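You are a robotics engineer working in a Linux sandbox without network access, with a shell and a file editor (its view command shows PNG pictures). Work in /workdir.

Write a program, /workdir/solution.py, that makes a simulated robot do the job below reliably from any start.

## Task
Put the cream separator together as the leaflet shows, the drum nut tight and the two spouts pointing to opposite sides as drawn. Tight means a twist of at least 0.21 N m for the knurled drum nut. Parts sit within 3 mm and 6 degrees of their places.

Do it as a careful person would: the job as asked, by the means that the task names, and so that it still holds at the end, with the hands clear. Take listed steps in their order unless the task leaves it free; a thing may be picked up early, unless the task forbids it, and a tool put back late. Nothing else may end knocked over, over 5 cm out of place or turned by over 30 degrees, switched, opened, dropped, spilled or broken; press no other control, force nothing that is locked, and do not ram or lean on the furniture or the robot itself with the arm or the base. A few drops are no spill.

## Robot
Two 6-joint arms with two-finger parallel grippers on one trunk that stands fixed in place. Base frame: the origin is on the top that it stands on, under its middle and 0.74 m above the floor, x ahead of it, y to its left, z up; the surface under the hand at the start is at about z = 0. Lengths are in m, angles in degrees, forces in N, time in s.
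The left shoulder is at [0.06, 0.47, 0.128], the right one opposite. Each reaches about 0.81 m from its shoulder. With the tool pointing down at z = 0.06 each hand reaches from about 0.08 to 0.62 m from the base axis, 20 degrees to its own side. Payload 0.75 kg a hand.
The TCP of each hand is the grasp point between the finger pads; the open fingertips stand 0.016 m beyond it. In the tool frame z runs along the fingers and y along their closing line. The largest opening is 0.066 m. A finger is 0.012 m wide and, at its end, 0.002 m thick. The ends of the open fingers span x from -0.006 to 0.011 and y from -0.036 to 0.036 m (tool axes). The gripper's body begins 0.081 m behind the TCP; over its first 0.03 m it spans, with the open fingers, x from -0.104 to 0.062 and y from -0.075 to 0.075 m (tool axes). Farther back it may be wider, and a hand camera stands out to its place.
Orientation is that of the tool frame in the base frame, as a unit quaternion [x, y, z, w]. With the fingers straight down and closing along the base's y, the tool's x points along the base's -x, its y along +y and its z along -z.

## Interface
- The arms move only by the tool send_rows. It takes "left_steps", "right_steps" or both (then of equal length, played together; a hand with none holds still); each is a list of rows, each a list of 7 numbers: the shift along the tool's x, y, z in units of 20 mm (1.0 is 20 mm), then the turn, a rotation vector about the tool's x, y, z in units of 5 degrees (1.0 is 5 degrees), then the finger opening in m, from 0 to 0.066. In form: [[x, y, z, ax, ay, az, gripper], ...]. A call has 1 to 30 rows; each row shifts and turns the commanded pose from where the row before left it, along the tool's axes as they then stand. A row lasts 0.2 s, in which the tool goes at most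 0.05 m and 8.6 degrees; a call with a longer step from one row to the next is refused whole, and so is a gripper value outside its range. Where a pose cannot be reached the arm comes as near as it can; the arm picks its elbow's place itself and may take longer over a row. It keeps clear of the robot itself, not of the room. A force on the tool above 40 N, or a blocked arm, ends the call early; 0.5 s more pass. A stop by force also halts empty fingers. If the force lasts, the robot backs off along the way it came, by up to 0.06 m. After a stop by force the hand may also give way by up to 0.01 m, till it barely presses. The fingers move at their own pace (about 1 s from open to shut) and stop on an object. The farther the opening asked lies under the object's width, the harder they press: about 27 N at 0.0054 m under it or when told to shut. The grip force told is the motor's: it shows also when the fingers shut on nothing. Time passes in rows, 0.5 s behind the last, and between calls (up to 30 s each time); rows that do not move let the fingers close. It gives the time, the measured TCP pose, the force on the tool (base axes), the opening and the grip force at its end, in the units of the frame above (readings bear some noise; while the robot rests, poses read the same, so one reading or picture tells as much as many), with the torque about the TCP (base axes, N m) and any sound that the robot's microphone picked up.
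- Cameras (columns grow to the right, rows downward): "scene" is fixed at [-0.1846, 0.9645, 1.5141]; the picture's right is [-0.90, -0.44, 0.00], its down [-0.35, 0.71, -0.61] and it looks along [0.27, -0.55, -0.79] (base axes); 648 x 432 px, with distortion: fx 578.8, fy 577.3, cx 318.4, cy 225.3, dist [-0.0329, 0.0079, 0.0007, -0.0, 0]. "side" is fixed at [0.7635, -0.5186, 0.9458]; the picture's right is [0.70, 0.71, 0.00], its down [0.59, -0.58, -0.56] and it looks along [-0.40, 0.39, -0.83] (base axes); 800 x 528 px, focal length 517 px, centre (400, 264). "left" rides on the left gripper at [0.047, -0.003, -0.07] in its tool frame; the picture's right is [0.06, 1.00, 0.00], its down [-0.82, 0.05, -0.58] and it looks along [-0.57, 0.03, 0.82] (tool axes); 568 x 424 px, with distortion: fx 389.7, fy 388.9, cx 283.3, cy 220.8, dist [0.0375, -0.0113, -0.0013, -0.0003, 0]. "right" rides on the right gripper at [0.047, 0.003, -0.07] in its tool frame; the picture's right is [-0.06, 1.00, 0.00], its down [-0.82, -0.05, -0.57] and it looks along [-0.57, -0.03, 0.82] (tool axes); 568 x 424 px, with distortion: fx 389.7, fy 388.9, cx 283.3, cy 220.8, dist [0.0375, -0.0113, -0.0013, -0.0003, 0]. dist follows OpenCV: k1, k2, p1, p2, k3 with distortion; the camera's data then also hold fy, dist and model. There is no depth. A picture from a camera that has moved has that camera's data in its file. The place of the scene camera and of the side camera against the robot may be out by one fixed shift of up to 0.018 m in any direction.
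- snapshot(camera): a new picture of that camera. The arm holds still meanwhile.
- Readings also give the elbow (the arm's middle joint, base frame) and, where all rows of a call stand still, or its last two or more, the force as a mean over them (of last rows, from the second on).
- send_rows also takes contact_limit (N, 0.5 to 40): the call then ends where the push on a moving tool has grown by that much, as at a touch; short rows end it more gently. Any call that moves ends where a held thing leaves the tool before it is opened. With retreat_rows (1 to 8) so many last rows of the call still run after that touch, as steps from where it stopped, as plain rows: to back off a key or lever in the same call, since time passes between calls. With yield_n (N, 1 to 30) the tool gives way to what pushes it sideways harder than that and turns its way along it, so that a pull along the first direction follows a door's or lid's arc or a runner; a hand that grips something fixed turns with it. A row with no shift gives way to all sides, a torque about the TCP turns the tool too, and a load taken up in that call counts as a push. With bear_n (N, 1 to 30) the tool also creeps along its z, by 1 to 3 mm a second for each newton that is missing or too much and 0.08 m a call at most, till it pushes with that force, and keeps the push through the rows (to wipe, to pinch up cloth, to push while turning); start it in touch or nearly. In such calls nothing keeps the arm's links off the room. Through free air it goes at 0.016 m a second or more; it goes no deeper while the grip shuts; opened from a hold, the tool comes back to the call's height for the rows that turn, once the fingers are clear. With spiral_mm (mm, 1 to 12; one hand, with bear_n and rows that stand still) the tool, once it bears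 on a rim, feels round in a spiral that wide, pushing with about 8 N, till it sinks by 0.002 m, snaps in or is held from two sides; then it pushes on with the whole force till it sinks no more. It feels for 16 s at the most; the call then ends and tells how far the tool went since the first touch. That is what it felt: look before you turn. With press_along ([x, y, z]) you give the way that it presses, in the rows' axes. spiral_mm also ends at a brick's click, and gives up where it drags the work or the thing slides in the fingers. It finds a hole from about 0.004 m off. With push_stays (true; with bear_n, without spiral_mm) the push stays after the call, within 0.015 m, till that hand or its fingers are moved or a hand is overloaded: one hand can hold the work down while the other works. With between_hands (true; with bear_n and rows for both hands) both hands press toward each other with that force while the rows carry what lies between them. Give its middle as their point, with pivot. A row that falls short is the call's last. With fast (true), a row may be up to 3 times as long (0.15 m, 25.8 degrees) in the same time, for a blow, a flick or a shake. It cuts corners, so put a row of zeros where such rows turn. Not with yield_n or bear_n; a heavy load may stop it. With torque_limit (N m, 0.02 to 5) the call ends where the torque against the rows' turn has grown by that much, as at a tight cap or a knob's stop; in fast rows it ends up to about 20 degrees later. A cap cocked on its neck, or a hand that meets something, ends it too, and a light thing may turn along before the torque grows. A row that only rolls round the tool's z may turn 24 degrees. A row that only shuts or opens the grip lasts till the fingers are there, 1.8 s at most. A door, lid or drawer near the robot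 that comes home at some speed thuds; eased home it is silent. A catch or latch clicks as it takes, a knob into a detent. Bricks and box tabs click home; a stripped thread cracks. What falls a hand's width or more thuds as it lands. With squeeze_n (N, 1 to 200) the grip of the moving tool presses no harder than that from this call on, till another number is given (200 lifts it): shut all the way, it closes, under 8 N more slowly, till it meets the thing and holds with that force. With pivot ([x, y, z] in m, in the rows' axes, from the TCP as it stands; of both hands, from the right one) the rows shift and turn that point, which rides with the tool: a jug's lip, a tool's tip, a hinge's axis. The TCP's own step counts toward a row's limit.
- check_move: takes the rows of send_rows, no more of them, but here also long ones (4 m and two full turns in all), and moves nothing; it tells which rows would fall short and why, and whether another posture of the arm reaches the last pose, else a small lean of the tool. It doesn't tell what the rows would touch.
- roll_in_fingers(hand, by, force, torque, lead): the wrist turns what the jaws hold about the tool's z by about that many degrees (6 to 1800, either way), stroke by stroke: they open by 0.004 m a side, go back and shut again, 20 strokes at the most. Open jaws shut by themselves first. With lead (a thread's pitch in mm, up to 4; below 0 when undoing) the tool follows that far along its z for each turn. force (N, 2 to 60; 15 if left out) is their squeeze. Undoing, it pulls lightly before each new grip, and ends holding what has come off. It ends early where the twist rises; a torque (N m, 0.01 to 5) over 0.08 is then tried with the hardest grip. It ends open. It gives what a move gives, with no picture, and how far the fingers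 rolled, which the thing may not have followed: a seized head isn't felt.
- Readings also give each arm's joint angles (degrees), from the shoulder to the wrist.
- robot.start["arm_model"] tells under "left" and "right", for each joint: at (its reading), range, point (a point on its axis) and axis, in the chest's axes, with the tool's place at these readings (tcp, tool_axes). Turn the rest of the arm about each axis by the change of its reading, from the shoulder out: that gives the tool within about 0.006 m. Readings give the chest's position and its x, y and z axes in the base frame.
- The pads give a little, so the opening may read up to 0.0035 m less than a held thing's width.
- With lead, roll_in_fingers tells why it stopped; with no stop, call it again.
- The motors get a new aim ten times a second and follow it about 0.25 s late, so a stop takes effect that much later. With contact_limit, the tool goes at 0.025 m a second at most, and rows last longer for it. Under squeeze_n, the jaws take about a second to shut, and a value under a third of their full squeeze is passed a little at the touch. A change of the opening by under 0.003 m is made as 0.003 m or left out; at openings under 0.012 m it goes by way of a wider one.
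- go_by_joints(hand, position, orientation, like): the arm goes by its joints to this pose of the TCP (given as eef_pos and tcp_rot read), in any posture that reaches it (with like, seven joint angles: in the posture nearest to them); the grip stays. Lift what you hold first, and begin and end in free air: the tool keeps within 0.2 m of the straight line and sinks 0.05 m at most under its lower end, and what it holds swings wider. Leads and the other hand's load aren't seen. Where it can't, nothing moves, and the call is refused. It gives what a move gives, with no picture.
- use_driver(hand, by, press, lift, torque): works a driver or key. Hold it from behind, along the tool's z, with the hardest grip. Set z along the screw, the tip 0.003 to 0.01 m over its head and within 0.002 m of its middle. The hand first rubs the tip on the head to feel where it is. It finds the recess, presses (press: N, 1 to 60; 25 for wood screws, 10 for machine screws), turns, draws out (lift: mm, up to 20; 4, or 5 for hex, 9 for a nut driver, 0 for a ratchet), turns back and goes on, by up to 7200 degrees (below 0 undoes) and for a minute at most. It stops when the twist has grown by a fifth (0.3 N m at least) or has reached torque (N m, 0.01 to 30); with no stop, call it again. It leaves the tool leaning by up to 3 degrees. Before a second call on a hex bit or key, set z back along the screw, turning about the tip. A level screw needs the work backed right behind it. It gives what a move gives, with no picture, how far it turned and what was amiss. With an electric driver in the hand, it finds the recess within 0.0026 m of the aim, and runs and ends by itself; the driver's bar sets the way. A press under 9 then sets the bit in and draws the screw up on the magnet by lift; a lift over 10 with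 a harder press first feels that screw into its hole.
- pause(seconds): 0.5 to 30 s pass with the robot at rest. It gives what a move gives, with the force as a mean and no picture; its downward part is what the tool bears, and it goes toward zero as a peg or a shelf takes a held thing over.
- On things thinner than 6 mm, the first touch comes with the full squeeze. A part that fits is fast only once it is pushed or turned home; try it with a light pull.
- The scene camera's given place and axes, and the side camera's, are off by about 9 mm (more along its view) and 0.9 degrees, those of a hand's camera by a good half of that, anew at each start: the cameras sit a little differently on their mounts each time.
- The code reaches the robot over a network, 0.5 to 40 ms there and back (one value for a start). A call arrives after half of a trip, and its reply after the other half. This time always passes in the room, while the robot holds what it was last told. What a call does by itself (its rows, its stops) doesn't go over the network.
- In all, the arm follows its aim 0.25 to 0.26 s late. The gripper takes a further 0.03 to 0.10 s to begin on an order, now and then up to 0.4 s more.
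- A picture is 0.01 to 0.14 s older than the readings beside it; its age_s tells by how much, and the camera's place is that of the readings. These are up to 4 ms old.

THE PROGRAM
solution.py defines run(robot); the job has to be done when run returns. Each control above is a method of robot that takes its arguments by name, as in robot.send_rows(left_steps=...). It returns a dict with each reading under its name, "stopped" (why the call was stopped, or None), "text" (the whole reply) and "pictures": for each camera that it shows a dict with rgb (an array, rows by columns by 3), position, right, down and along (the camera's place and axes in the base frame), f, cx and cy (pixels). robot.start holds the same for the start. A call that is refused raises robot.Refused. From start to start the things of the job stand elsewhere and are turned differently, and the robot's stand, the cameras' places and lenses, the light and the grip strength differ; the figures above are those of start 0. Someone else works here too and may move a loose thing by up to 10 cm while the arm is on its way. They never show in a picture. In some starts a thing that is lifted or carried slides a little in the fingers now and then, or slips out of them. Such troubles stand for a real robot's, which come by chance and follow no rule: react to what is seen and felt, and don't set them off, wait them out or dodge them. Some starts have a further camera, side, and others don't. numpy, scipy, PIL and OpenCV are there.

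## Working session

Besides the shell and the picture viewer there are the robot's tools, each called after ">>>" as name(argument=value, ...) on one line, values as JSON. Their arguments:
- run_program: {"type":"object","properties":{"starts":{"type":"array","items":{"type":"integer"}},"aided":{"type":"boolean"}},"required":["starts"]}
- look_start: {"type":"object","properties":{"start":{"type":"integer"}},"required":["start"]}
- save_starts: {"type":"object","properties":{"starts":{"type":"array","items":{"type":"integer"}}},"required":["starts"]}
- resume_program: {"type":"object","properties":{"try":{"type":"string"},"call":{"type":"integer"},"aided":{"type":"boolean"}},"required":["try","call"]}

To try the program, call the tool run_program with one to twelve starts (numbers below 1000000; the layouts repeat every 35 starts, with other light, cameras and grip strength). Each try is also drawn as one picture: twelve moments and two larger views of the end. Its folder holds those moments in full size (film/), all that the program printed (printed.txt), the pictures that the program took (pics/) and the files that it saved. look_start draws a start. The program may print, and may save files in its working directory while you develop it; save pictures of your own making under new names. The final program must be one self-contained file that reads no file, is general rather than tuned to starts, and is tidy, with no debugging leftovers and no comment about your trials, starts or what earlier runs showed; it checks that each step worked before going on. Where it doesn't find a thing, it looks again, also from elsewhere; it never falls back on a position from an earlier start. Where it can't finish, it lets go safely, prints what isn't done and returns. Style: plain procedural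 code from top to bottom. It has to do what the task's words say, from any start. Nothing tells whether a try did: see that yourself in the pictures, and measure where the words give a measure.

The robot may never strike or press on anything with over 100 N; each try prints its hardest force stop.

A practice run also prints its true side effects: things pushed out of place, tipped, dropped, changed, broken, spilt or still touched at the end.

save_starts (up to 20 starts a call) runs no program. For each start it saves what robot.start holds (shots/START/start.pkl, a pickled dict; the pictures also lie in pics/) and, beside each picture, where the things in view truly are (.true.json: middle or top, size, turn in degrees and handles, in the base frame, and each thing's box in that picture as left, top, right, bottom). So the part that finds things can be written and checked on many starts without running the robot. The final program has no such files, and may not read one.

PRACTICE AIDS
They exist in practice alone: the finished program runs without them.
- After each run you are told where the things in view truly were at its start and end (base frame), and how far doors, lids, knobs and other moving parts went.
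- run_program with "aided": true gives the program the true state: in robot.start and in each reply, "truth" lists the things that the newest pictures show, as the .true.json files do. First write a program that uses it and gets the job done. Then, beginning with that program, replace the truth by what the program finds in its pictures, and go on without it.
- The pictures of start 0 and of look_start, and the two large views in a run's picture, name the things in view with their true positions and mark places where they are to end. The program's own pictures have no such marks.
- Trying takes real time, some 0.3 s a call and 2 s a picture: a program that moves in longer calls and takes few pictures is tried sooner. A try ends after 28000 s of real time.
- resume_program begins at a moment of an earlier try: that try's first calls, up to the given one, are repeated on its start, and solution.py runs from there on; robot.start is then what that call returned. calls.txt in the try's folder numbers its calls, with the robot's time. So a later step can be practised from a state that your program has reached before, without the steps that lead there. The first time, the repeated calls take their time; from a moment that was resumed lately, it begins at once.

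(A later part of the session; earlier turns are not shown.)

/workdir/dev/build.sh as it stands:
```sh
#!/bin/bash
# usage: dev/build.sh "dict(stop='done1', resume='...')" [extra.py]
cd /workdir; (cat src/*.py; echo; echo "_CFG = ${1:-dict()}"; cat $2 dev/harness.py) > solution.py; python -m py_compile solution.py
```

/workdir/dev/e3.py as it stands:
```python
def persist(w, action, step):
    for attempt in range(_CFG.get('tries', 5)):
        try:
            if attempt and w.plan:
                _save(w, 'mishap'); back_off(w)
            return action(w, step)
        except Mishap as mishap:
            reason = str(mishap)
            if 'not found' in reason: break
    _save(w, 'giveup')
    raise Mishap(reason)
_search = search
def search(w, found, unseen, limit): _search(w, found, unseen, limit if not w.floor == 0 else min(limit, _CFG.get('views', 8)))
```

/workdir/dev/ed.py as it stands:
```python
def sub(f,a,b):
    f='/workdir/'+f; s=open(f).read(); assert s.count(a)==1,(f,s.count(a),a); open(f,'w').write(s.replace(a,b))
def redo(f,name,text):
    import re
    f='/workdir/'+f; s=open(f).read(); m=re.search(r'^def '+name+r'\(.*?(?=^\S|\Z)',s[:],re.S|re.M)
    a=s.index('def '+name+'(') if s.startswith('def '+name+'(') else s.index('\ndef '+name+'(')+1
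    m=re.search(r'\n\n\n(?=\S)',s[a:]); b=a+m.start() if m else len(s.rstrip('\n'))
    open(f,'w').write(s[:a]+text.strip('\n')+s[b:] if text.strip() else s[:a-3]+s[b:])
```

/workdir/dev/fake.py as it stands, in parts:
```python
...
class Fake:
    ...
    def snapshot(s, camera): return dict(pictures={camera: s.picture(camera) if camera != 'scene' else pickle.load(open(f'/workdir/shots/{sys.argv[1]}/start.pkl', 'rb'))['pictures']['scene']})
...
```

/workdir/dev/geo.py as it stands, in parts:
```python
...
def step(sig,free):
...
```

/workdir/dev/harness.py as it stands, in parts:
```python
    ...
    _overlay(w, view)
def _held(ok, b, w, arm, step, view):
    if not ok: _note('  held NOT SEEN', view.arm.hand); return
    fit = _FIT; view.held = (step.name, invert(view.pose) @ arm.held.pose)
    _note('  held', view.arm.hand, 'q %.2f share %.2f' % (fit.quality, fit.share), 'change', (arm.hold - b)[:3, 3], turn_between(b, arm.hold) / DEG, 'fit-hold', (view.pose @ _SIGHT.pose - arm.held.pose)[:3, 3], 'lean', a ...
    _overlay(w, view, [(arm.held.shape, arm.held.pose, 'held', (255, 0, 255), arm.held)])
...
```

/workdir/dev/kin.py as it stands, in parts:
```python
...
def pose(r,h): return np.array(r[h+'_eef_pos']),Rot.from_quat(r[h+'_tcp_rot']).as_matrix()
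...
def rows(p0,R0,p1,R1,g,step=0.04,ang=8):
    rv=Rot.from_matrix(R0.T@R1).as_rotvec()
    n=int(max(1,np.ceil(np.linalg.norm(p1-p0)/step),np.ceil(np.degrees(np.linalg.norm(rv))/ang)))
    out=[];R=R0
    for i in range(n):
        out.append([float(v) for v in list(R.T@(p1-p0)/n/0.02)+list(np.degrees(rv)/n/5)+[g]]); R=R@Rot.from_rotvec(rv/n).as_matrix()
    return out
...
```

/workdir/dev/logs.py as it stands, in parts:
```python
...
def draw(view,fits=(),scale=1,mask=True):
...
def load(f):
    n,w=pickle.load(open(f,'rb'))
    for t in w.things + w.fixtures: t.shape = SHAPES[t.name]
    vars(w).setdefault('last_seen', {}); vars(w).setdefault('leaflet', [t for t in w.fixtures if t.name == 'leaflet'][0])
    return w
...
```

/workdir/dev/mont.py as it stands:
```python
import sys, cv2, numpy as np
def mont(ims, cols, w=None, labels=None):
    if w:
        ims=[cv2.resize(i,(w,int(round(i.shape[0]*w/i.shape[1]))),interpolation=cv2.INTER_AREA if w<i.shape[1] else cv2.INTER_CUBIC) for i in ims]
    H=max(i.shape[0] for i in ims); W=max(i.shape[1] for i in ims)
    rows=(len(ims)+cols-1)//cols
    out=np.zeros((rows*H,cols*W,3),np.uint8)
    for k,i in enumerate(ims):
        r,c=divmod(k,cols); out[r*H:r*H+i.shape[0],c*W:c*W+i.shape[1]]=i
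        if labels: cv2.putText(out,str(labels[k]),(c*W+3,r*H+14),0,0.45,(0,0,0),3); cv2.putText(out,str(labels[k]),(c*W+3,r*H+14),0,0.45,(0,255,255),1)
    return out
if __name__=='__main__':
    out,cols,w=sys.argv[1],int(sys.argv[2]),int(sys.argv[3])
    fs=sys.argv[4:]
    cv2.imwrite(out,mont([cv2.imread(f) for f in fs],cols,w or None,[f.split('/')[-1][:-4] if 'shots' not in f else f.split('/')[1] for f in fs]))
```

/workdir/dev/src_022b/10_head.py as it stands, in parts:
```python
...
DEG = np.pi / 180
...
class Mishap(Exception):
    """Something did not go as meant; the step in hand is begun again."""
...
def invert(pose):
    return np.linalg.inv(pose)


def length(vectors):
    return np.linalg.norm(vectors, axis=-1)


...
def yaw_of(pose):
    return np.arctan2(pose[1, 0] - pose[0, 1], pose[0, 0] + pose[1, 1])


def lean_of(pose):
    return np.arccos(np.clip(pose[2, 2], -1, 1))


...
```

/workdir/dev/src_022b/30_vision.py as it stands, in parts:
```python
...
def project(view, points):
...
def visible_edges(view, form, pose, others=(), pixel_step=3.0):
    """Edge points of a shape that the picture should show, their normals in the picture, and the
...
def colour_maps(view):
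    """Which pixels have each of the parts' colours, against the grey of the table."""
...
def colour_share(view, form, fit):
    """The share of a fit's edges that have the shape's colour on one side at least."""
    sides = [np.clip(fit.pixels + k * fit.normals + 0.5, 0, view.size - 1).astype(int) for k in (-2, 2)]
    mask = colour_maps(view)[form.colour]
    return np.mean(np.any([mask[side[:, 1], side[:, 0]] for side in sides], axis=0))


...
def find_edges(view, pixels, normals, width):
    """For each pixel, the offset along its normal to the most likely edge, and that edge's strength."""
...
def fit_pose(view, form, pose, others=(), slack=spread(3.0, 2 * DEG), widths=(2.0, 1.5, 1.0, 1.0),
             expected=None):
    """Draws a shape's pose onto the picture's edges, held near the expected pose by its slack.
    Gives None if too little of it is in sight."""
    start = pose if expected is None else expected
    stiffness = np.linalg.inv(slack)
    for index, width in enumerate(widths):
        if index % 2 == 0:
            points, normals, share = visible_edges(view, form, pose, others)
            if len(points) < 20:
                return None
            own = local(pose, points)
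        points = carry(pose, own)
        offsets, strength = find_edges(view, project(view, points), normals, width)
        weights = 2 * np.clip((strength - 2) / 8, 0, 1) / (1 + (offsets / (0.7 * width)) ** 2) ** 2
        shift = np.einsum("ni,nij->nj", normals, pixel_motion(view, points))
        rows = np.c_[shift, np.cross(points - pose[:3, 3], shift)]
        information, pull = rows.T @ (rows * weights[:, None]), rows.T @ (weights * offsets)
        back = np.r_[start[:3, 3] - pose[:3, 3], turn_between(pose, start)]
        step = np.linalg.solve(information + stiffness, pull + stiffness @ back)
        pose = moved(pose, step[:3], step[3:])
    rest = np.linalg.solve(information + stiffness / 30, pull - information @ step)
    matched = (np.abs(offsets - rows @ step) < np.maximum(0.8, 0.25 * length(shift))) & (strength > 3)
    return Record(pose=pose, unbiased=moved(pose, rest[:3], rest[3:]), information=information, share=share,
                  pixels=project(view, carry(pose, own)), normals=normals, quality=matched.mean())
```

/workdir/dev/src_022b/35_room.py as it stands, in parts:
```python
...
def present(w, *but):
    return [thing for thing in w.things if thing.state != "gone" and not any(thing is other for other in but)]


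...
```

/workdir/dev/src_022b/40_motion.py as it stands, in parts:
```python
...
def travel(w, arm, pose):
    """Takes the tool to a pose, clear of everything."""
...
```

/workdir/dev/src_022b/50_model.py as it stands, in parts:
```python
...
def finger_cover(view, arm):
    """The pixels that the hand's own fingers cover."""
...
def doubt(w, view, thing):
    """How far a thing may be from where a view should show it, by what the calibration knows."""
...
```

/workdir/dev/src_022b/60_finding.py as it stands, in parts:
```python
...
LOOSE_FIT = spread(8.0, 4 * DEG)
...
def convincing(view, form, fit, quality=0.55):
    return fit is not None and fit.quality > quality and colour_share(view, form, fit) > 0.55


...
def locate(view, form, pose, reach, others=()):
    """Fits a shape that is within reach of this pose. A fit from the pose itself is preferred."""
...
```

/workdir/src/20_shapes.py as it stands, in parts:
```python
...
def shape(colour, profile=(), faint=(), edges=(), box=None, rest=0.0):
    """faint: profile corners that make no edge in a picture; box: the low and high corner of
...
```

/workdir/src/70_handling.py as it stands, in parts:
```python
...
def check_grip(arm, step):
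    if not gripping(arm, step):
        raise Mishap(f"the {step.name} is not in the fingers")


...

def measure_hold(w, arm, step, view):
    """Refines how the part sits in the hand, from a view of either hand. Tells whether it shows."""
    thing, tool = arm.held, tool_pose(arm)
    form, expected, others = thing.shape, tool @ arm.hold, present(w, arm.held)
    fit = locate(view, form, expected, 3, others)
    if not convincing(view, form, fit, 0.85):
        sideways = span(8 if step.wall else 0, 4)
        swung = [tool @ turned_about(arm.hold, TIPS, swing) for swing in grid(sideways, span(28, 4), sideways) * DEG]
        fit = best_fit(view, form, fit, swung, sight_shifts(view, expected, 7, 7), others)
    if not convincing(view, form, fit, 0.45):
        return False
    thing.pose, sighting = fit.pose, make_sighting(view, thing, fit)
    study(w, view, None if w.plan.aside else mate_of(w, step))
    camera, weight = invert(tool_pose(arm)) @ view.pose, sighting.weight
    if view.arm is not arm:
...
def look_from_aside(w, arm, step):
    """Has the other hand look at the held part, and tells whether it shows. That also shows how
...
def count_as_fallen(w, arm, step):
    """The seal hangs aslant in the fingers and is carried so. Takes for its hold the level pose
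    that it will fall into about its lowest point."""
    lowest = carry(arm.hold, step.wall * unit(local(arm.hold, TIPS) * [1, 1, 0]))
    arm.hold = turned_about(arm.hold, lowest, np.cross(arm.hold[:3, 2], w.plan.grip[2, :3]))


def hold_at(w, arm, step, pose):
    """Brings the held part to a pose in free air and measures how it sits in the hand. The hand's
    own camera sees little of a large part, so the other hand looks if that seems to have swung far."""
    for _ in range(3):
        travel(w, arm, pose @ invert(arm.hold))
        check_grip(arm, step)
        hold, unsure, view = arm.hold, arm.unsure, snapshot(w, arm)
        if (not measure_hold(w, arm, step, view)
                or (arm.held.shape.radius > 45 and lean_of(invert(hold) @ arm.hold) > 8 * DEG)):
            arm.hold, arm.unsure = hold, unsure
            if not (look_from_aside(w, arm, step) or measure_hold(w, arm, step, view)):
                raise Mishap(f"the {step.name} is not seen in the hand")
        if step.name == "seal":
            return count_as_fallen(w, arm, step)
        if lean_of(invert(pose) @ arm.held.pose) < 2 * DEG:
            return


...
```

```bash
cd /workdir; cat src/*.py | sed -n 428,436p; sed -n '/104 171/,/112 182/p' /tmp/fake13/notes.txt | cut -c1-220; cat dev/fake.py | head -90
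```

```text
def edge_scores(view, points, normals, shifts):
    """For each shift of the points, how well they lie on edges of the picture (0 to 1)."""
    maps = direction_maps(view)
    layers = np.round(np.arctan2(normals[:, 1], normals[:, 0]) * 12 / np.pi).astype(np.int32) % 12
    start, motion = project(view, points) + 0.5, pixel_motion(view, points)
    column, row = (np.clip((shifts @ motion[:, k].T + start[:, k]).astype(np.int32), 0, view.size[k] - 1)
                   for k in (0, 1))
    return maps.ravel()[(layers * view.size[1] + row) * view.size[0] + column].mean(1) / 255

104 171   view 104 left play [ 0.   -0.01 -0.   -0.01  0.   -0.  ] base:0.98[ 0. -0. -0.] missed ['seal']
104 171 MISHAP the seal is not where it was
104 171 CHECKPOINT mishap cpu 33 07:33:41 MB 315
105 172   fingers (16,) width 16.0 force 0
108 177   view 108 left play [-0.01  0.01  0.01  0.01  0.    0.02] base:0.99[ 0.4 -0.2 -0.5] hood:0.99 seal:0.71 nut:0.85 bottom:0.90[ 0.6 -0.3 -0.2] missed []
108 177 PLAN seal standing [ 272. -142.   16.] lean 0 ('left', '', 'tilt', 49, 'place', -67, 'cost', 14.4) cpu 0.79
110 179   view 110 left play [ 0.02  0.01 -0.01 -0.   -0.02  0.  ] base:0.94[ 0.  -0.   0.1] holder:0.96 tap:0.77 skim spout:0.98 cream spout:0.83 seal:0.96 missed []
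112 182   view 112 left play [ 0.   -0.01 -0.   -0.01  0.    0.  ] base:0.98[-0. -0. -0.] missed ['seal']
"""Offline stand-in for the robot (own renderer, no physics), for testing the program's logic."""
import sys, os, pickle, shutil, json
sys.path.insert(0, '/workdir/dev')
import glob
os.environ['LAY'] = sys.argv[1]
_CFG = eval(os.environ.get('CFG', 'dict()'))
exec(''.join(open(f).read() for f in sorted(glob.glob('/workdir/src/*.py'))) + (open(os.environ['EXTRA']).read() if 'EXTRA' in os.environ else '') + open('/workdir/dev/harness.py').read())
COL = dict(red=(150, 35, 35), white=(225, 225, 225), black=(40, 40, 42), yellow=(200, 165, 40), blue=(50, 110, 190), orange=(235, 115, 35))
def quads(form):
    Q = []; a = np.linspace(0, 2 * np.pi, 41); c = np.c_[np.cos(a), np.sin(a), 0 * a]
    P = form.profile
    for p0, p1 in zip(P, P[1:]):
        L = np.linspace(p0, p1, int(length(p1 - p0) / 12) + 2)
        for (r0, z0), (r1, z1) in zip(L, L[1:]):
            A, B = c * r0 + z0 * Z, c * r1 + z1 * Z; Q.append(np.stack([A[:-1], A[1:], B[1:], B[:-1]], 1))
    return np.concatenate(Q)
def boxq(lo, hi):
    g = grid(*zip(lo, hi)); return g[[[0, 1, 3, 2], [4, 6, 7, 5], [0, 4, 5, 1], [2, 3, 7, 6], [0, 2, 6, 4], [1, 5, 7, 3]]]
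class Fake:
    class Refused(Exception): pass
    def __init__(s, lay, seed=0):
        s.rng = np.random.default_rng(seed); s.t = 0; s.tight = 0; s.held_rows = 0; s.drops = eval(os.environ.get('DROPS', '{}')); s.things = []; s.arms = {}; s.seated = []; s.worst = (99, None)
        for n, x, y, yaw in lay['things']:
            t = make_thing(n, frame([x, y, SHAPES[n].rest], turn(yaw * DEG * Z))); t.q = quads(t.shape); s.things.append(t)
            if 'spout' in n:
                e = np.array(MARKS[n], float); t.q = np.concatenate([t.q, [[e[0][0], e[0][1], e[1][1], e[1][0]], [e[3][0], e[3][1], e[2][1], e[2][0]], [e[2][0], e[2][1], e[0][1], e[0][0]] - 7 * Z]])
            if n == 'seal':
                k = make_thing('seal stand', t.pose @ frame([0, 0, -16])); k.q = np.concatenate([boxq((-36, -40, 0), (36, 40, 6))]); k.low = True; s.things.append(k)
        x, y, yaw = lay['leaflet']; t = make_thing('leaflet', frame([x, y, 0], turn(yaw * DEG * Z) @ LEAFLET_LEAN))
        t.q = np.array([[(0, a, b), (0, a, b + 29), (0, a + 42, b + 29), (0, a + 42, b)] for a in range(-210, 210, 42) for b in range(0, 290, 29)], float); s.things.append(t)
        s.base = s.things[[t.name for t in s.things].index('base')]
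        S = pickle.load(open('/workdir/shots/0/start.pkl', 'rb'))
        for h in HANDS:
            a = make_arm(h); a.read = read_joints(S, h); a.command = chain(h, a.read)[0]; a.offsets = s.rng.normal(0, 1.8, 6) * DEG
            a.pic = {k: v for k, v in S['pictures'][h].items() if k != 'rgb'}; a.told_mount = invert(a.command) @ make_view(S['pictures'][h]).told
            a.mount = moved(a.told_mount, s.rng.normal(0, 3, 3), s.rng.normal(0, .2, 3) * DEG); a.trail = s.rng.normal(0, .08, 6) * DEG * np.ones((2, 1)); s.arms[h] = a
        s.start = s.reply(); s.start['pictures'] = {h: s.picture(h) for h in HANDS}
    def picture(s, h):
        a = s.arms[h]; told = chain(h, a.read)[0] @ a.told_mount; p = dict(a.pic, position=told[:3, 3] / 1000, right=told[:3, 0], down=told[:3, 1], along=told[:3, 2], rgb=np.zeros((424, 568, 3), np.uint8))
        v = make_view(p); v.pose = tool_pose(a) @ a.mount; eye = v.pose[:3, 3]; im = np.full((424 * 3, 568 * 3, 3), 128, np.uint8); Q = []; C = []; D = []
        for t in s.things:
            q = carry(t.pose, t.q); n = unit(np.cross(q[:, 2] - q[:, 0], q[:, 3] - q[:, 1])); ok = (local(v.pose, q)[..., 2].min(1) > 15) & ((n * (eye - q[:, 0])).sum(1) > 0)
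            Q.append(q[ok]); C.append(np.outer(.7 + .28 * n[ok] @ unit(np.array([.3, .2, 1])), COL[t.shape.colour])); D.append(length(q[ok].mean(1) - eye) + 200 * hasattr(t, 'low'))
        Q, C, D = map(np.concatenate, (Q, C, D)); px = project(v, Q); ok = (px.max(1) > 0).all(1) & (px.min(1) < v.size).all(1) & (np.abs(px).max((1, 2)) < 1500)
        px = (((px + .5) * 3 - .5) * 16).round().astype(np.int32)
        for i in np.flatnonzero(ok)[np.argsort(-D[ok])]: cv2.fillConvexPoly(im, px[i], C[i].tolist(), 8, 4)
        v.pose = a.mount; c = finger_corners(a.width)
        for side in (1, -1): cv2.fillPoly(im, [(((project(v, np.vstack([c[0] + [[0, 60, -40], [3, 60, -14], [3, 6.3, -14]], c, c[-1] + [[-9, 2.5, -24], [0, 60, -24]]]) * [1, side, 1]) + .5) * 3 - .5) * 16).round().astype(np.int32)], (30, 30, 30), 8, 4)
        im = cv2.GaussianBlur(cv2.resize(im, (568, 424), interpolation=cv2.INTER_AREA), (0, 0), .6)
        p['rgb'] = np.clip(im + s.rng.normal(0, 1.5, im.shape), 0, 255).astype(np.uint8); return p
    def reply(s, stopped=None):
        r = dict(t=round(s.t, 1), stopped=stopped, text='', pictures={})
        for h, a in s.arms.items():
            p = chain(h, a.read)[0]; j = a.read / DEG * JOINT_SIGNS[h]
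            r.update({h + '_eef_pos': p[:3, 3] / 1000, h + '_tcp_rot': Rotation.from_matrix(p[:3, :3]).as_quat(), h + '_force': [0, 0, 0], h + '_moment': [0, 0, .5 * s.tight], h + '_gripper_width': a.width / 1000, h + '_grip_force': 0, h + '_joint angles': np.r_[j[:2], 0, j[2:]]})
        return r
    def snapshot(s, camera): return dict(pictures={camera: s.picture(camera) if camera != 'scene' else pickle.load(open(f'/workdir/shots/{sys.argv[1]}/start.pkl', 'rb'))['pictures']['scene']})
    def follow(s, a):
        aim = unchain(a.hand, a.command); assert aim is not None and (aim > JOINT_RANGE[0]).all() and (aim < JOINT_RANGE[1]).all(), ('unreachable aim', aim)
        back, forth = trailing(a, aim); q = np.clip(a.read, aim - forth, aim - back); a.read = q + (q != a.read) * s.rng.normal(0, .04, 6) * DEG
        if a.held: a.held.pose = tool_pose(a) @ a.hold
        W = Record(things=[t for t in s.things if t.name != 'seal stand'], fixtures=[], floor=-5, arms={h: Record(held=None) for h in HANDS})
        near = [t for t in s.things if length(t.pose[:2, 3] - carry(tool_pose(a), TIPS)[:2]) < t.shape.radius + 3]
        g = room(W, a, [true_joints(a)], load_points(a) if not s.base in near else hand_points(a.width, False), *[t for t in near if t.state == 'standing' or a.held is None])[0]
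        if g < s.worst[0]: s.worst = (round(float(g), 1), _R.n)
    def go_by_joints(s, hand, position, orientation, like=None):
        a = s.arms[hand]; a.command = frame(1000 * np.array(position), Rotation.from_quat(orientation).as_matrix()); s.follow(a); s.t += 1; return s.reply()
    def step_of(s, t): return [k for k in STEPS if k.name == t.name][sum(u.name == t.name for u in s.seated if u is not t) if t.name == 'disc' else 0]
    def send_rows(s, left_steps=None, right_steps=None, **k):
        a = s.arms['left' if left_steps else 'right']; rows = left_steps or right_steps; assert len(rows) <= 30; s.t += .5
        for i, r in enumerate(rows):
            assert length(np.array(r[:3])) <= 2.5 and length(np.array(r[3:6])) <= 1.72; old = a.read
            a.command = a.command @ frame(np.array(r[:3]) * 20, turn(np.array(r[3:6]) * 5 * DEG)); s.follow(a); s.t += .2 + (len(rows) == 1)
            want = r[6] * 1000; tips = carry(tool_pose(a), TIPS)
            if a.held and a.held.name == 'nut' and want > a.width and length((a.held.pose - s.base.pose)[:2, 3]) < 5:
                t = a.held; a.held = None; t.pose = frame([*s.base.pose[:2, 3], max(154.4, min(t.pose[2, 3], 163) - 1.2)]); s.tight = t.pose[2, 3] < 154.5; t.state = 'seated'
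            if a.held and want > a.width:
                t = a.held; a.held = None; t.state = 'standing'; off = length((t.pose - s.base.pose)[:2, 3])
                if off < 5: t.pose = frame([*s.base.pose[:2, 3], s.step_of(t).seat], turn(yaw_of(t.pose) * Z)); t.state = 'seated'; s.seated += [t] * (not any(t is u for u in s.seated))
                else: print('put down', t.name, t.pose[:3, 3], lean_of(t.pose) / DEG); t.pose = frame([*t.pose[:2, 3], 20.7 * ('disc' in t.name)], turn(yaw_of(t.pose) * Z))
            if not a.held and want == 0:
                for t in s.things:
                    if any(k.name == t.name for k in STEPS):
                        st = s.step_of(t); p = local(t.pose, tips)
                        if abs(length(p[:2]) - st.wall) < 6 and abs(p[2] - st.tips) < 7 and (not a.held or t.pose[2, 3] > a.held.pose[2, 3]): a.held, a.hold, a.width = t, invert(tool_pose(a)) @ t.pose, st.width - 1
            if a.held and a.held.name in s.drops and s.held_rows >= 10:
                t, a.held, a.width = a.held, None, 0; lean = s.drops.pop(t.name) * DEG; way = s.rng.uniform(0, 7); t.state = 'standing'
                for _ in range(999):
                    at = t.pose[:3, 3] * [1, 1, 0] + s.rng.normal(0, 60, 3) * [1, 1, 0]
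                    if all(length((at - u.pose[:3, 3])[:2]) > u.shape.radius + t.shape.radius + t.shape.height * np.sin(lean) + 5 for u in s.things if u is not t) and 140 < at[0] < 500: break
```

```bash
cd /workdir; ls /tmp/fake13/ov | tail -12; python dev/mont.py dev/v/a.png 2 568 /tmp/fake13/ov/0110.jpg /tmp/fake13/ov/0112.jpg; grep -h "PLAN seal" runs/0{19,20,22}_*/notes.txt | cut -c1-130
```

```text
0108.jpg
0110.jpg
0112.jpg
0116.jpg
0118.jpg
0120.jpg
0124.jpg
0126.jpg
0128.jpg
0132.jpg
0134.jpg
0136.jpg
75 147 PLAN seal [284.  95.  16.] ('left', 'tilt', 49, 'pick', -120, 'place', -72, 'cost', 12.7) cpu 0.94
68 138 PLAN seal [366.  38.  16.] ('right', 'tilt', 49, 'pick', 10, 'place', -11, 'cost', 13.2) cpu 0.91
68 131 PLAN seal [262. -56.  16.] ('left', 'tilt', 49, 'pick', -16, 'place', -47, 'cost', 12.3) cpu 0.96
79 146 PLAN seal [314.  52.  16.] ('left', 'tilt', 49, 'pick', -19, 'place', -44, 'cost', 12.5) cpu 0.7
100 176 PLAN seal [274. -61.  16.] ('left', 'tilt', 49, 'pick', -24, 'place', -47, 'cost', 12.3) cpu 0.7
130 240 PLAN seal [409. -67.  88.] None cpu 1.4
130 240 PLAN seal [409. -67.  88.] None cpu 1.41
130 240 PLAN seal [409. -67.  88.] None cpu 1.41
68 133 PLAN seal [214. -88.  16.] ('left', 'tilt', 49, 'pick', -148, 'place', -47, 'cost', 12.5) cpu 0.75
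104 182 PLAN seal [287.  42.  16.] ('right', 'tilt', 49, 'pick', -6, 'place', 45, 'cost', 12.5) cpu 0.83
102 180 PLAN seal [304.  13.  16.] ('right', 'tilt', 49, 'pick', -5, 'place', 32, 'cost', 12.2) cpu 0.69
67 135 PLAN seal standing [267. -66.  16.] lean 0 ('left', '', 'tilt', 49, 'place', -67, 'cost', 15.2) cpu 0.72
101 169 PLAN seal standing [ 242. -129.   16.] lean 0 ('left', '', 'tilt', 49, 'place', -47, 'cost', 15.0) cpu 0.72
66 128 PLAN seal standing [ 255. -109.   16.] lean 0 ('left', '', 'tilt', 49, 'place', -67, 'cost', 15.1) cpu 0.77
99 178 PLAN seal standing [218.  82.  16.] lean 0 ('left', '', 'tilt', 49, 'place', -71, 'cost', 15.6) cpu 0.89
70 132 PLAN seal standing [274.  60.  16.] lean 0 ('right', '', 'tilt', 49, 'place', 109, 'cost', 15.4) cpu 0.77
66 140 PLAN seal standing [242. 136.  16.] lean 0 ('left', '', 'tilt', 49, 'place', -38, 'cost', 15.4) cpu 0.95
64 127 PLAN seal standing [117. -48.  16.] lean 0 ('right', '', 'tilt', 49, 'place', 128, 'cost', 15.5) cpu 0.89
76 146 PLAN seal standing [218.  28.  16.] lean 0 ('left', '', 'tilt', 49, 'place', -72, 'cost', 15.7) cpu 0.84
66 124 PLAN seal standing [284.  96.  16.] lean 0 ('left', '', 'tilt', 49, 'place', -72, 'cost', 15.3) cpu 0.74
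69 134 PLAN seal standing [367.  38.  16.] lean 0 ('right', '', 'tilt', 49, 'place', -11, 'cost', 15.0) cpu 0.73
78 149 PLAN seal standing [261. -76.  16.] lean 0 ('left', '', 'tilt', 49, 'place', -47, 'cost', 14.3) cpu 0.7
```

View /workdir/dev/v/a.png

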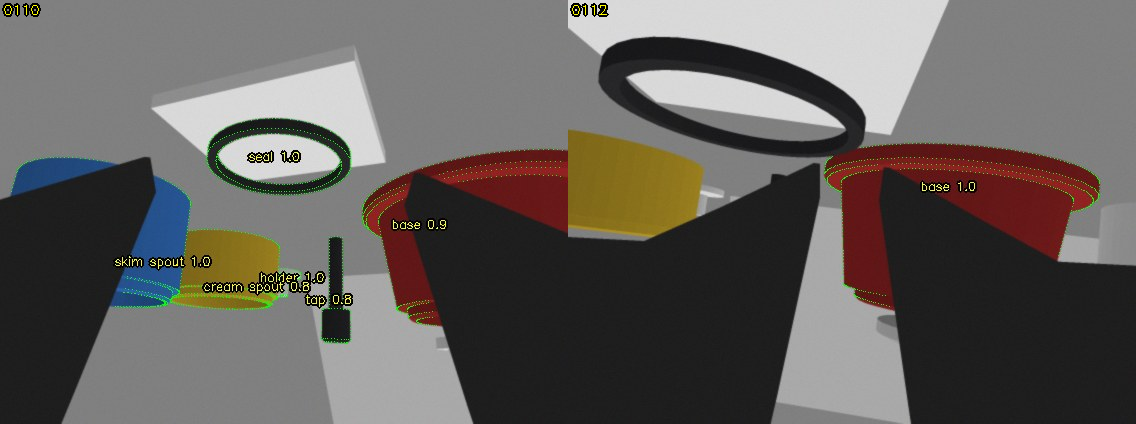

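```bash
cd /workdir; sed -n 40,60p dev/logs.py; ls /tmp/fake13/ck; cat > /tmp/t.py <<'EOF'
import sys; sys.path.insert(0,'/workdir/dev')
from logs import *
w=load('/tmp/fake13/ck/0112_mishap.pkl'); v=w.views[-1]; arm=v.arm
v.rgb=cv2.imread('/tmp/fake13/vw/0112.png')[:,:,::-1].copy(); v.covered=finger_cover(v,arm)
t=[t for t in present(w) if t.name=='seal'][0]; others=present(w,t)
print(t.pose[:3,3], visible_edges(v,t.shape,t.pose,others)[2], doubt(w,v,t))
fit=locate(v,t.shape,t.pose,doubt(w,v,t),others); print(fit.quality, fit.share, colour_share(v,t.shape,fit), fit.pose[:3,3], len(fit.pixels))
print({k:m.mean() for k,m in colour_maps(v).items()})
EOF
python /tmp/t.py
```

```text
def revive(v,*runs):
    f=[f for f in (f'/workdir/runs/{run}/vw/{v.n:04d}.png' for run in runs) if os.path.exists(f)][0]
    v.rgb=cv2.imread(f)[:,:,::-1].copy(); v.light=v.directions=v.colours=None
    v.covered=finger_cover(v,Record(mount=v.arm.mount,width=getattr(v,'width',66))); return v
def zoom(view,items,scale=3,box=None):
    im=cv2.resize(view.rgb[:,:,::-1],None,fx=scale,fy=scale,interpolation=cv2.INTER_CUBIC)
    im=(255*(im/255.)**0.7).astype(np.uint8)
    for px,col in items:
        for p in px: cv2.circle(im,tuple((((p+.5)*scale-.5)*16).round().astype(int).tolist()),20,col,-1,cv2.LINE_AA,4)
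    if box is None:
        a=np.vstack([px for px,_ in items]); box=np.r_[np.maximum(a.min(0)-25,0),a.max(0)+25]
    b=(np.array(box)*scale).astype(int); return im[b[1]:b[3],b[0]:b[2]]
0073_survey.pkl
0083_hold0.pkl
0089_entry0.pkl
0097_done1.pkl
0104_mishap.pkl
0112_mishap.pkl
0120_mishap.pkl
0128_mishap.pkl
0136_giveup.pkl
0139_end.pkl
[ 271.82 -142.23   16.  ] 1.0 9.851210841804335
0.30576070901033975 1.0 0.7370753323485968 [ 268.1  -140.65   17.06] 677
{'red': np.float64(0.08615549428647355), 'orange': np.float64(0.0), 'yellow': np.float64(0.048469472495349455), 'blue': np.float64(0.0), 'black': np.float64(0.4464024714323678), 'white': np.float64(0.42387224289131015)}
```

```bash
cd /workdir; cat >> /tmp/t.py <<'EOF'
f=fit_pose(v,t.shape,t.pose,others,LOOSE_FIT,(2.5,2,1.5,1.5,1,1)); print('direct',f.quality,f.pose[:3,3])
f=fit_pose(v,t.shape,t.pose,others,LOOSE_FIT,(8,8,6,6,4,4,2.5,2,1.5,1.5,1,1)); print('wide',f.quality,f.pose[:3,3], f.pose[:2,2]/DEG)
cv2.imwrite('/workdir/dev/v/a.png',draw(v,[(project(v,visible_edges(v,t.shape,t.pose)[0]),'',(0,0,255)),(f.pixels,'')],2))
print(length(v.pose[:3,3]-t.pose[:3,3]))
EOF
python /tmp/t.py | tail -3; grep -c "is not where it was" runs/0{19,20,22}_*/notes.txt | grep -v ":0"
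```

```text
direct 0.30576070901033975 [ 268.1  -140.65   17.06]
wide 0.32554945054945056 [ 261.81 -138.06   19.45] [ 1.96 -0.78]
104.28547347266769
runs/019_start9/notes.txt:2
runs/020_start22/notes.txt:1
runs/022_start32/notes.txt:2
runs/022_start38/notes.txt:1
runs/022_start39/notes.txt:1
```

View /workdir/dev/v/a.png

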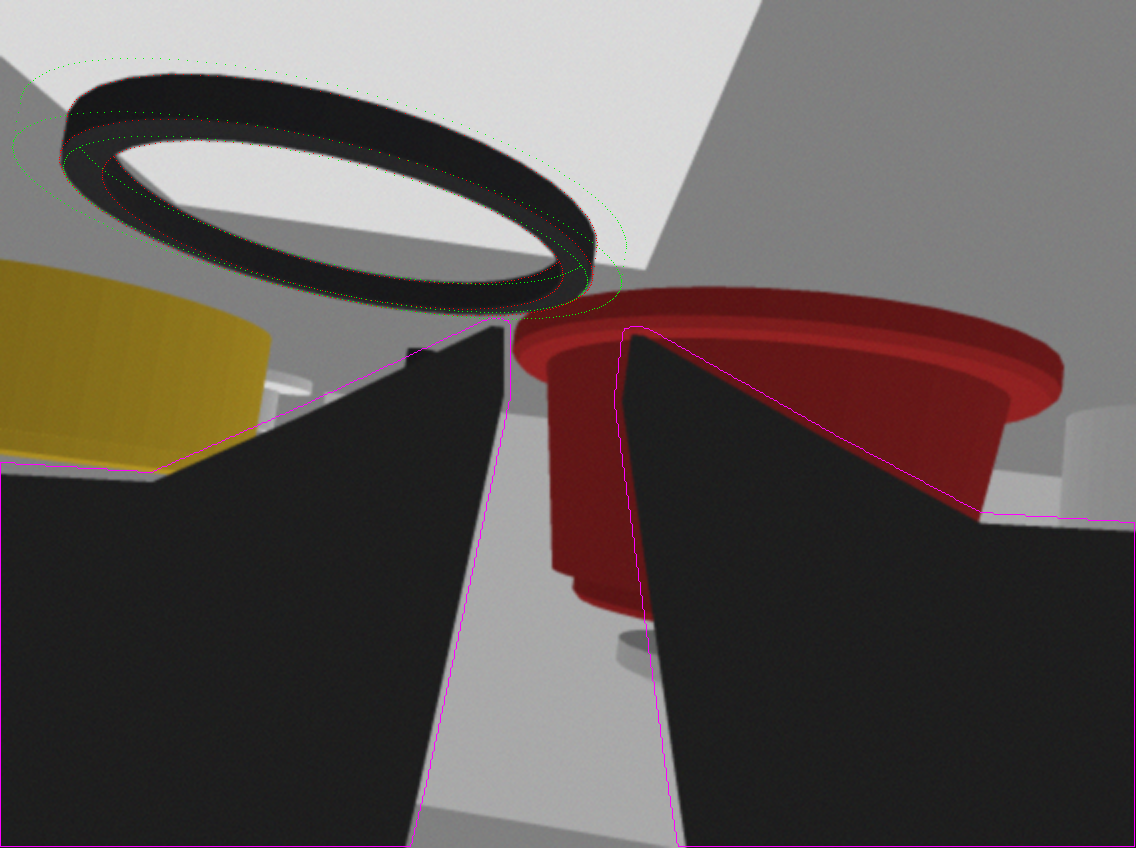

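```bash
cd /workdir; cat >> /tmp/t.py <<'EOF'
pose=t.pose
points,normals,share=visible_edges(v,t.shape,pose,others)
off,st=find_edges(v,project(v,points),normals,2.5)
print(len(off)); print(off[::8].round(1)); print(st[::8].round(0))
for ws in [(2.5,),(2.5,2),(2.5,2,1.5),(2.5,2,1.5,1.5),(1,1,1,1)]:
    f=fit_pose(v,t.shape,t.pose,others,LOOSE_FIT,ws); print(ws,round(f.quality,2),(f.pose-t.pose)[:3,3],f.pose[:2,2]/DEG)
EOF
python /tmp/t.py | tail -n +6
```

```text
104.28547347266769
652
[-0.7 -0.7 -1.  -0.8 -0.5 -0.2  0.4  0.4 -0.1 -0.5 -0.6 -0.9 -0.4 -0.2 -0.4 -0.  -0.1  0.2  0.4  0.4  0.2  0.3  0.3  0.1  0.1  0.1  0.1  0.3  0.   0.   0.2  0.3  0.5  0.6  0.8  0.9 -0.1  0.1  0.1 -0.  -0.1 -0.1 -0.3
 -0.  -0.4  0.  -0.1  0.8  0.6  0.1  0.4  0.  -3.  -2.7 -2.5 -2.5 -2.4 -2.7 -3.4  0.6  0.5  1.2  1.3  0.9  0.3  0.3 -0.  -0.1  1.1  1.1  0.8  0.9  0.9  0.9  0.9  1.   1.2  1.   1.   1.2  1.4 -0.1]
[41. 43. 37. 28. 34. 37. 37. 38. 34. 34. 35. 31.  6.  5.  7.  6.  7.  6. 20. 24. 19. 24. 25. 20. 20. 21. 21. 28. 20. 20. 18. 24. 17. 17. 15. 24. 22.  4.  4.  5.  5.  5. 39. 34. 45. 36.  2.  3.  3.  4.  4.  4. 22. 25.
 23. 21. 22. 29. 19.  5.  6.  6.  6. 18. 28. 27. 33. 31. 23. 23. 22. 22. 23. 22. 23. 23. 23. 27. 29. 28. 23. 28.]
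(2.5,) 0.88 [ 0.19 -0.15 -0.16] [0.04 0.02]
(2.5, 2) 0.89 [-1.13  0.4   0.27] [ 0.15 -0.01]
(2.5, 2, 1.5) 0.78 [-0.43  0.06  0.01] [ 0.05 -0.04]
(2.5, 2, 1.5, 1.5) 0.81 [-3.53  1.45  1.06] [0.07 0.03]
(1, 1, 1, 1) 0.89 [-1.46  0.55  0.36] [-0.08  0.01]
```

```bash
cd /workdir; cat > /tmp/ed2.py <<'EOF'
import sys; sys.path.insert(0,'/workdir/dev')
from ed import *
sub('src/30_vision.py','''        rows = np.c_[shift, np.cross(points - pose[:3, 3], shift)]
''','''        rows = np.c_[shift, np.cross(points - pose[:3, 3], shift)]
        if len(form.profile):                  # a turn about its own axis does not show
            rows[:, 3:] -= np.outer(rows[:, 3:] @ pose[:3, 2], pose[:3, 2])
''')
EOF
cat >> /tmp/t.py <<'EOF'
print('yaw', yaw_of(f.pose)/DEG-yaw_of(t.pose)/DEG)
EOF
python /tmp/t.py | tail -6; python /tmp/ed2.py; python /tmp/t.py | tail -6;  python dev/t11.py "skim spout,cream spout,chamber,bowl" runs/022_start{29,31,33,37,39,40}
```

```text
(2.5,) 0.88 [ 0.19 -0.15 -0.16] [0.04 0.02]
(2.5, 2) 0.89 [-1.13  0.4   0.27] [ 0.15 -0.01]
(2.5, 2, 1.5) 0.78 [-0.43  0.06  0.01] [ 0.05 -0.04]
(2.5, 2, 1.5, 1.5) 0.81 [-3.53  1.45  1.06] [0.07 0.03]
(1, 1, 1, 1) 0.89 [-1.46  0.55  0.36] [-0.08  0.01]
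yaw -350.0717761139251
(2.5,) 0.88 [ 0.2  -0.15 -0.17] [0.02 0.02]
(2.5, 2) 0.88 [ 0.21 -0.17 -0.19] [0.04 0.02]
(2.5, 2, 1.5) 0.88 [ 0.2  -0.16 -0.19] [0.06 0.02]
(2.5, 2, 1.5, 1.5) 0.88 [ 0.2  -0.16 -0.19] [0.06 0.02]
(1, 1, 1, 1) 0.88 [ 0.19 -0.16 -0.17] [0.04 0.03]
yaw -9.397826374879514e-07
022_start29 512 skim spout tilt 7 q0.55 n446 [ 2.8 -1.8 -2.5] [2.4 1.1 1.4] res [-0.1 -0.3  0.6] 2.6s
022_start29 532 cream spout tilt 14 q0.63 n358 [-2.7  1.  -0.7] [-1.7  0.7  2.7] res [ 0.3  0.3 -0.6] 2.7s
022_start29 552 chamber tilt 14 q0.76 n420 [-3.3  0.8 -1.3] [-0.8  0.1  2.5] res [0.1 0.  0. ] 3.5s
022_start29 586 bowl tilt 21 q0.64 n229 [-0.8  0.1  0.7] [ 0.6 -0.3  0.3] res [-0.  0.  0.] 1.9s
022_start31 549 skim spout tilt 35 q0.71 n533 [-5.   5.5 -3.4] [-4.8 -1.   3.2] res [ 0.2 -0.   0. ] 2.5s
022_start33 539 skim spout tilt 7 q0.74 n305 [ 0.5 -0.5  0.2] [0.  0.6 0.1] res [ 0.1 -0.  -0.2] 3.5s
022_start33 556 cream spout tilt 14 q0.73 n302 [-7.   4.1 -3.1] [-4.8 -0.8  5.5] res [-0.  -0.1  0.1] 3.7s
022_start33 579 chamber tilt 14 q0.79 n482 [ 1.3  0.6 -0.1] [-0.4 -0.3  1.2] res [-0.2 -0.2  0.3] 3.8s
022_start33 625 bowl tilt 21 q0.77 n219 [-9.9  2.6 -1.1] [-1.2 -0.3  5.9] res [-0.  -0.1  0.1] 2.9s
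022_start37 531 skim spout tilt 21 q0.56 n354 [-10.4  -6.1  -9.7] [ 7.  -7.7  0.2] res [-0.1  0.1  0.2] 3.3s
022_start37 551 cream spout tilt 28 q0.76 n682 [-0.9 -0.7 -1.3] [ 1.8 -0.2 -0.6] res [-0.1 -0.   0.1] 3.8s
022_start37 576 chamber tilt 28 q0.86 n721 [-0.9  1.1 -1.7] [-2.3 -0.2  0.7] res [ 0.1  0.1 -0.1] 4.5s
022_start37 620 bowl tilt 35 q0.86 n222 [ 5.  -1.1 -2. ] [-1.3  0.1 -2.9] res [-0.1 -0.2  0.2] 0.1s
022_start39 498 skim spout tilt 7 q0.62 n391 [-3.7 -0.4 -1.1] [ 1.  -0.2 -2.6] res [-0.1 -0.   0.3] 2.5s
022_start39 523 cream spout tilt 14 q0.69 n399 [ 1.1  0.7 -0.6] [-0.9  0.2 -0.7] res [-0.   0.  -0.1] 2.7s
022_start39 542 chamber tilt 14 q0.77 n583 [1.3 1.4 0.4] [-0.8  0.1  1.1] res [-0.3 -0.1  0.3] 3.8s
022_start39 580 bowl tilt 21 q0.70 n233 [7.8 3.7 1.4] [-1.6 -0.5  5.8] res [-0.2 -0.1  0.2] 2.1s
022_start40 531 skim spout tilt 7 q0.69 n708 [-2.4 -2.4 -2.1] [ 2.4 -0.4 -1.5] res [-0.   0.1 -0. ] 2.6s
022_start40 556 cream spout tilt 14 q0.76 n756 [-1.9 -0.4 -1.2] [ 0.9 -0.4 -1.1] res [-0.3 -0.1  0.4] 3.2s
022_start40 572 chamber tilt 7 q0.73 n770 [-2.3 -0.1 -0.3] [ 0.1  0.3 -1.8] res [ 0.   0.1 -0.1] 2.9s
022_start40 624 bowl tilt 21 q0.83 n392 [-10.8  -2.6  -2. ] [ 1.2 -0.7 -5.9] res [-0.2 -0.1  0.2] 2.1s
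```

```bash
cd /workdir; grep -n -A16 "CHECKPOINT hold14" runs/022_start37/notes.txt | cut -c1-220 | head -30; SHOW="37:531 31:549 29:512" python dev/t11.py "skim spout" runs/022_start{29,31,37} >/dev/null; python - <<'EOF'
import cv2,numpy as np
a=cv2.imread('/workdir/dev/v/a.png'); a=np.hstack([a[:260,k*568:k*568+420] for k in range(3)]); a=(255*(a/255.)**.65).astype(np.uint8)
cv2.imwrite('/workdir/dev/v/a.png',cv2.resize(a,None,fx=1.5,fy=1.5,interpolation=cv2.INTER_CUBIC))
EOF
```

```text
504:529 952 CHECKPOINT hold14 cpu 79 06:42:59 MB 263
505-531 956   view 531 left play [0. 0. 0. 0. 0. 0.]  missed []
506-531 956   held left q 0.53 share 0.25 change [-1.49 -1.62 -1.75] [ 1.6  -0.4  -0.71] fit-hold [-0.2   0.23  0.49] lean [0.51 1.63] w 5.3
507-532 963   settle 0 first [ 0.21  0.23 -1.85] end [ 0.21  0.23 -1.85] [ 0.08 -0.02 -0.01]
508-532 963 CHECKPOINT entry14 cpu 82 06:43:49 MB 263
509-533 964   state lower 5.6 [ 0.23 -0.32  4.88] yaw 89.93 lean [-0.01  0.06] F [1.1, -2.3, 3.3] M [0.16, 0.02, 0.06] w 5.3
510-534 966   state press {'rows': 5, 'bear_n': 2} [ 0.98 -1.24 -0.75] yaw 90.04 lean [-0.14  0.34] F [1.6, -4.5, 11.2] M [0.26, 0.27, 0.07] w 5.3
511-535 968   fingers (16.6,) width 16.4 force 0.2
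512-539 974   view 539 left play [-0.01 -0.01  0.01 -0.01  0.04 -0.  ] base:0.96[ 0.5 -0.1 -0.8] hood:0.98[ 0.1 -0.  -0. ] nut:0.97[ 0.3 -0.1 -0.2] missed []
513-539 974 SEAT skim spout 0.73 65 [ 0.75 -0.97 64.61] lean [-0.1  -0.09] mate [0. 0.]
514-539 974   yaw skim spout True 89.8 -> 89.6
515-539 974 CHECKPOINT done15 cpu 83 06:44:30 MB 263
516-539 974 PLAN cream spout standing [ 413. -138.    0.] lean 0 ('right', '', 'tilt', 28, 'place', 75, 'cost', 3.6) cpu 0.11
517-542 982   view 542 right play [-0.04  0.03  0.03 -0.03  0.01  0.02] hood:0.96[-0.1 -0.1  0.3] nut:0.98[-0.1 -0.2  0.1] skim spout:0.97[ 0.   0.  -0.1] missed []
518-544 984   view 544 right play [ 0.02  0.03 -0.01  0.09 -0.02  0.06] cream spout:0.90 skim spout:0.76[-0.2 -0.   0.2] missed []
519-544 984   yaw cream spout True -112.92 -> -113.42
520-546 987   view 546 right play [ 0.   -0.01  0.    0.05  0.02  0.05] base:0.99[-0.1 -0.1  0.1] cream spout:0.85 missed []
```

View /workdir/dev/v/a.png

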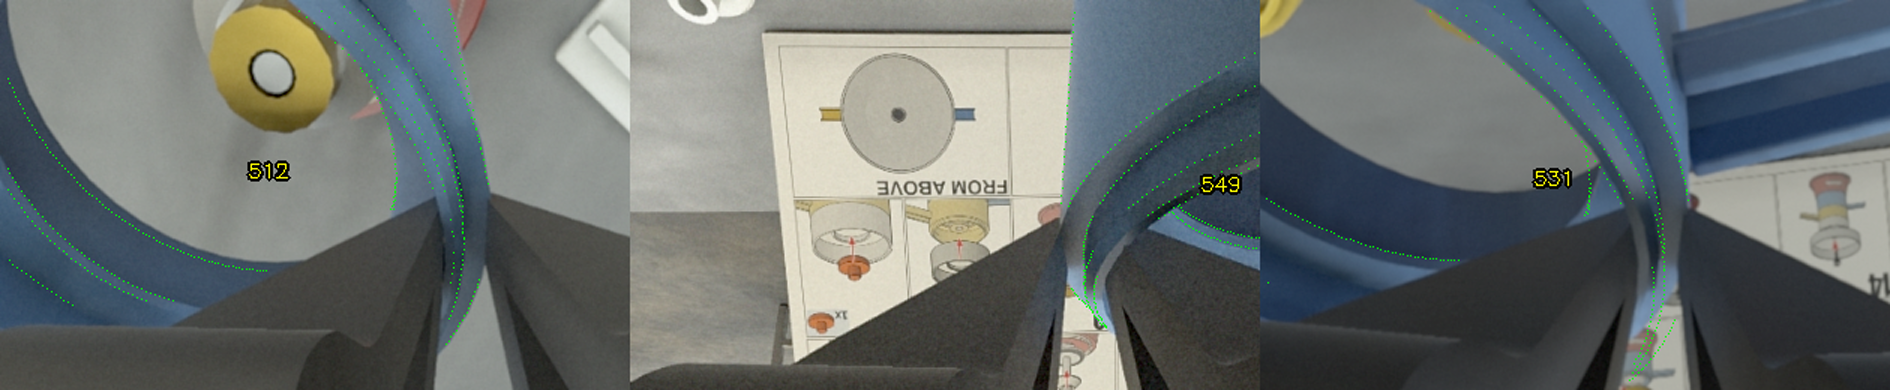

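```bash
cd /workdir; cat > /tmp/ed3.py <<'EOF'
import sys; sys.path.insert(0,'/workdir/dev')
from ed import *
redo('src/70_handling.py','hold_at','''
def hold_at(w, arm, step, pose):
    """Brings the held part to a pose in free air and measures how it sits in the hand. The hand's
    own camera sees little of a large part, so the other hand looks at that first."""
    known = False
    for attempt in range(3):
        travel(w, arm, pose @ invert(arm.hold))
        check_grip(arm, step)
        if attempt == 0 and arm.held.shape.radius > 45:
            known = look_from_aside(w, arm, step)
        if not (measure_hold(w, arm, step, snapshot(w, arm), known) or known or look_from_aside(w, arm, step)):
            raise Mishap(f"the {step.name} is not seen in the hand")
        if step.name == "seal":
            return count_as_fallen(w, arm, step)
        if lean_of(invert(pose) @ arm.held.pose) < 2 * DEG:
            return
''')
sub('src/70_handling.py','''def measure_hold(w, arm, step, view):
    """Refines how the part sits in the hand, from a view of either hand. Tells whether it shows."""''','''def measure_hold(w, arm, step, view, known=False):
    """Refines how the part sits in the hand, from a view of either hand; unless that is about
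    known, the part may have swung far. Tells whether it shows."""''')
sub('src/70_handling.py','''    if not convincing(view, form, fit, 0.85):
        sideways''','''    if not known and not convincing(view, form, fit, 0.85):
        sideways''')
sub('dev/harness.py','def _held(ok, b, w, arm, step, view):','def _held(ok, b, w, arm, step, view, *a):')
EOF
python /tmp/ed3.py; (DROPS="{}" EXTRA=/workdir/dev/e3.py CFG="dict(only=[0,1,2,3,14,15,16,17,18,19])" timeout 550 python dev/fake.py 13 2>&1 | tail -5; grep -E "MISHAP|Trace|SURVEY|held" /tmp/fake13/notes.txt | cut -c1-190)
```

```text
Stopped, since the bowl is not found. Not done: bowl, tap.
calls 256 t 428.8 cpu 106 steps 8
13 closest (3.5, 132)
73 119 SURVEY 30 missing ['bowl'] base [407. -73.] h0.0|hood [425.  53.] h3.7|holder [ 553. -300.] h3.7|float [ 519. -105.] h5.0|tap [ 443. -184.] h2.3|skim spout [ 296. -284.] h1.9 yaw 166|
85 138   held right q 0.87 share 0.70 change [-0.17 -0.14  0.32] [ 0.05  0.05 -0.02] fit-hold [ 0.12  0.1  -0.29] lean [0.05 0.12] w 13.0
87 142   held left q 0.78 share 1.00 change [-0.05 -0.01 -0.11] [-0.07 -0.03  0.02] fit-hold [ 0.34 -0.5  -0.17] lean [0.08 0.05] w 13.0
93 154   held right q 0.86 share 0.70 change [ 0.09 -0.04  0.14] [ 0.04  0.13 -0.01] fit-hold [ 0.14  0.01 -0.3 ] lean [ 0.15 -0.01] w 13.0
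109 182   held left q 0.84 share 0.73 change [-0.05  0.08 -0.56] [0.33 0.1  0.31] fit-hold [-0.    0.15  0.05] lean [ 0.06 -0.24] w 2.7
127 213   held right q 0.91 share 0.73 change [-0.2   0.06  0.15] [-0.09 -0.03  0.02] fit-hold [ 0.06  0.05 -0.13] lean [ 0.05 -0.14] w 19.2
149 250   held left q 0.87 share 0.81 change [-0.47 -0.19 -0.48] [ 0.01  0.   -0.03] fit-hold [-0.04  0.04  0.06] lean [0.   0.11] w 50.0
172 292   held left q 0.94 share 1.00 change [-0.13  0.06  0.35] [ 0.09 -0.15  0.02] fit-hold [ 0.11 -0.13 -0.09] lean [-0.14  0.12] w 6.6
174 295   held right q 0.77 share 0.29 change [-0.06 -0.42  0.13] [0.01 0.19 0.14] fit-hold [-0.12 -0.04  0.17] lean [0.   0.07] w 6.6
191 325   held left q 0.95 share 1.00 change [-0.44 -0.02  0.34] [ 0.19 -0.03  0.25] fit-hold [-0.43  0.73  0.24] lean [ 0.01 -0.01] w 6.6
193 328   held right q 0.81 share 0.28 change [ 0.35  0.21 -0.19] [-0.08  0.13 -0.17] fit-hold [-0.1  -0.13  0.21] lean [0.08 0.04] w 6.6
210 358   held left q 0.77 share 1.00 change [-0.09  0.02  0.37] [ 0.14 -0.16  0.03] fit-hold [ 0.81 -1.22 -0.48] lean [-0.11  0.2 ] w 3.2
212 362   held right q 0.62 share 0.36 change [ 0.11 -0.01  0.04] [-0.1   0.14 -0.02] fit-hold [ 0.02  0.02 -0.06] lean [0.01 0.12] w 3.2
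230 393   held right q 0.98 share 0.70 change [ 0.19 -0.3  -0.43] [ 0.07  0.31 -0.04] fit-hold [-0.09 -0.11  0.16] lean [0.16 0.32] w 15.0
255 425 MISHAP the bowl is not found
255 425 MISHAP the bowl is not found
```

```bash
cd /workdir; dev/build.sh "dict(wall=2300, drop=[3,0,3,19], per={71:dict(drop=[3,0,3,13,3,17]),63:dict(drop=[19,3,2,3,1,3]),43:dict(drop=[3,12,3,11,18,3]),44:dict(drop=[17,3,0,3,14,3]),45:dict(drop=[3,1,3,19,16,3]),46:dict(drop=[2,3,13,3,15,3]),47:dict(drop=[3,11,3,12,0,3]),48:dict(drop=[0,3,17,3,18,3]),49:dict(drop=[3,19,3,2,14,3]),50:dict(drop=[13,3,1,3,16,3]),51:dict(drop=[3,15,3,11,19,3]),52:dict(drop=[12,3,17,3,2,3])})" dev/e5.py; cp -r src dev/src_023
```

```text
(no output)
```

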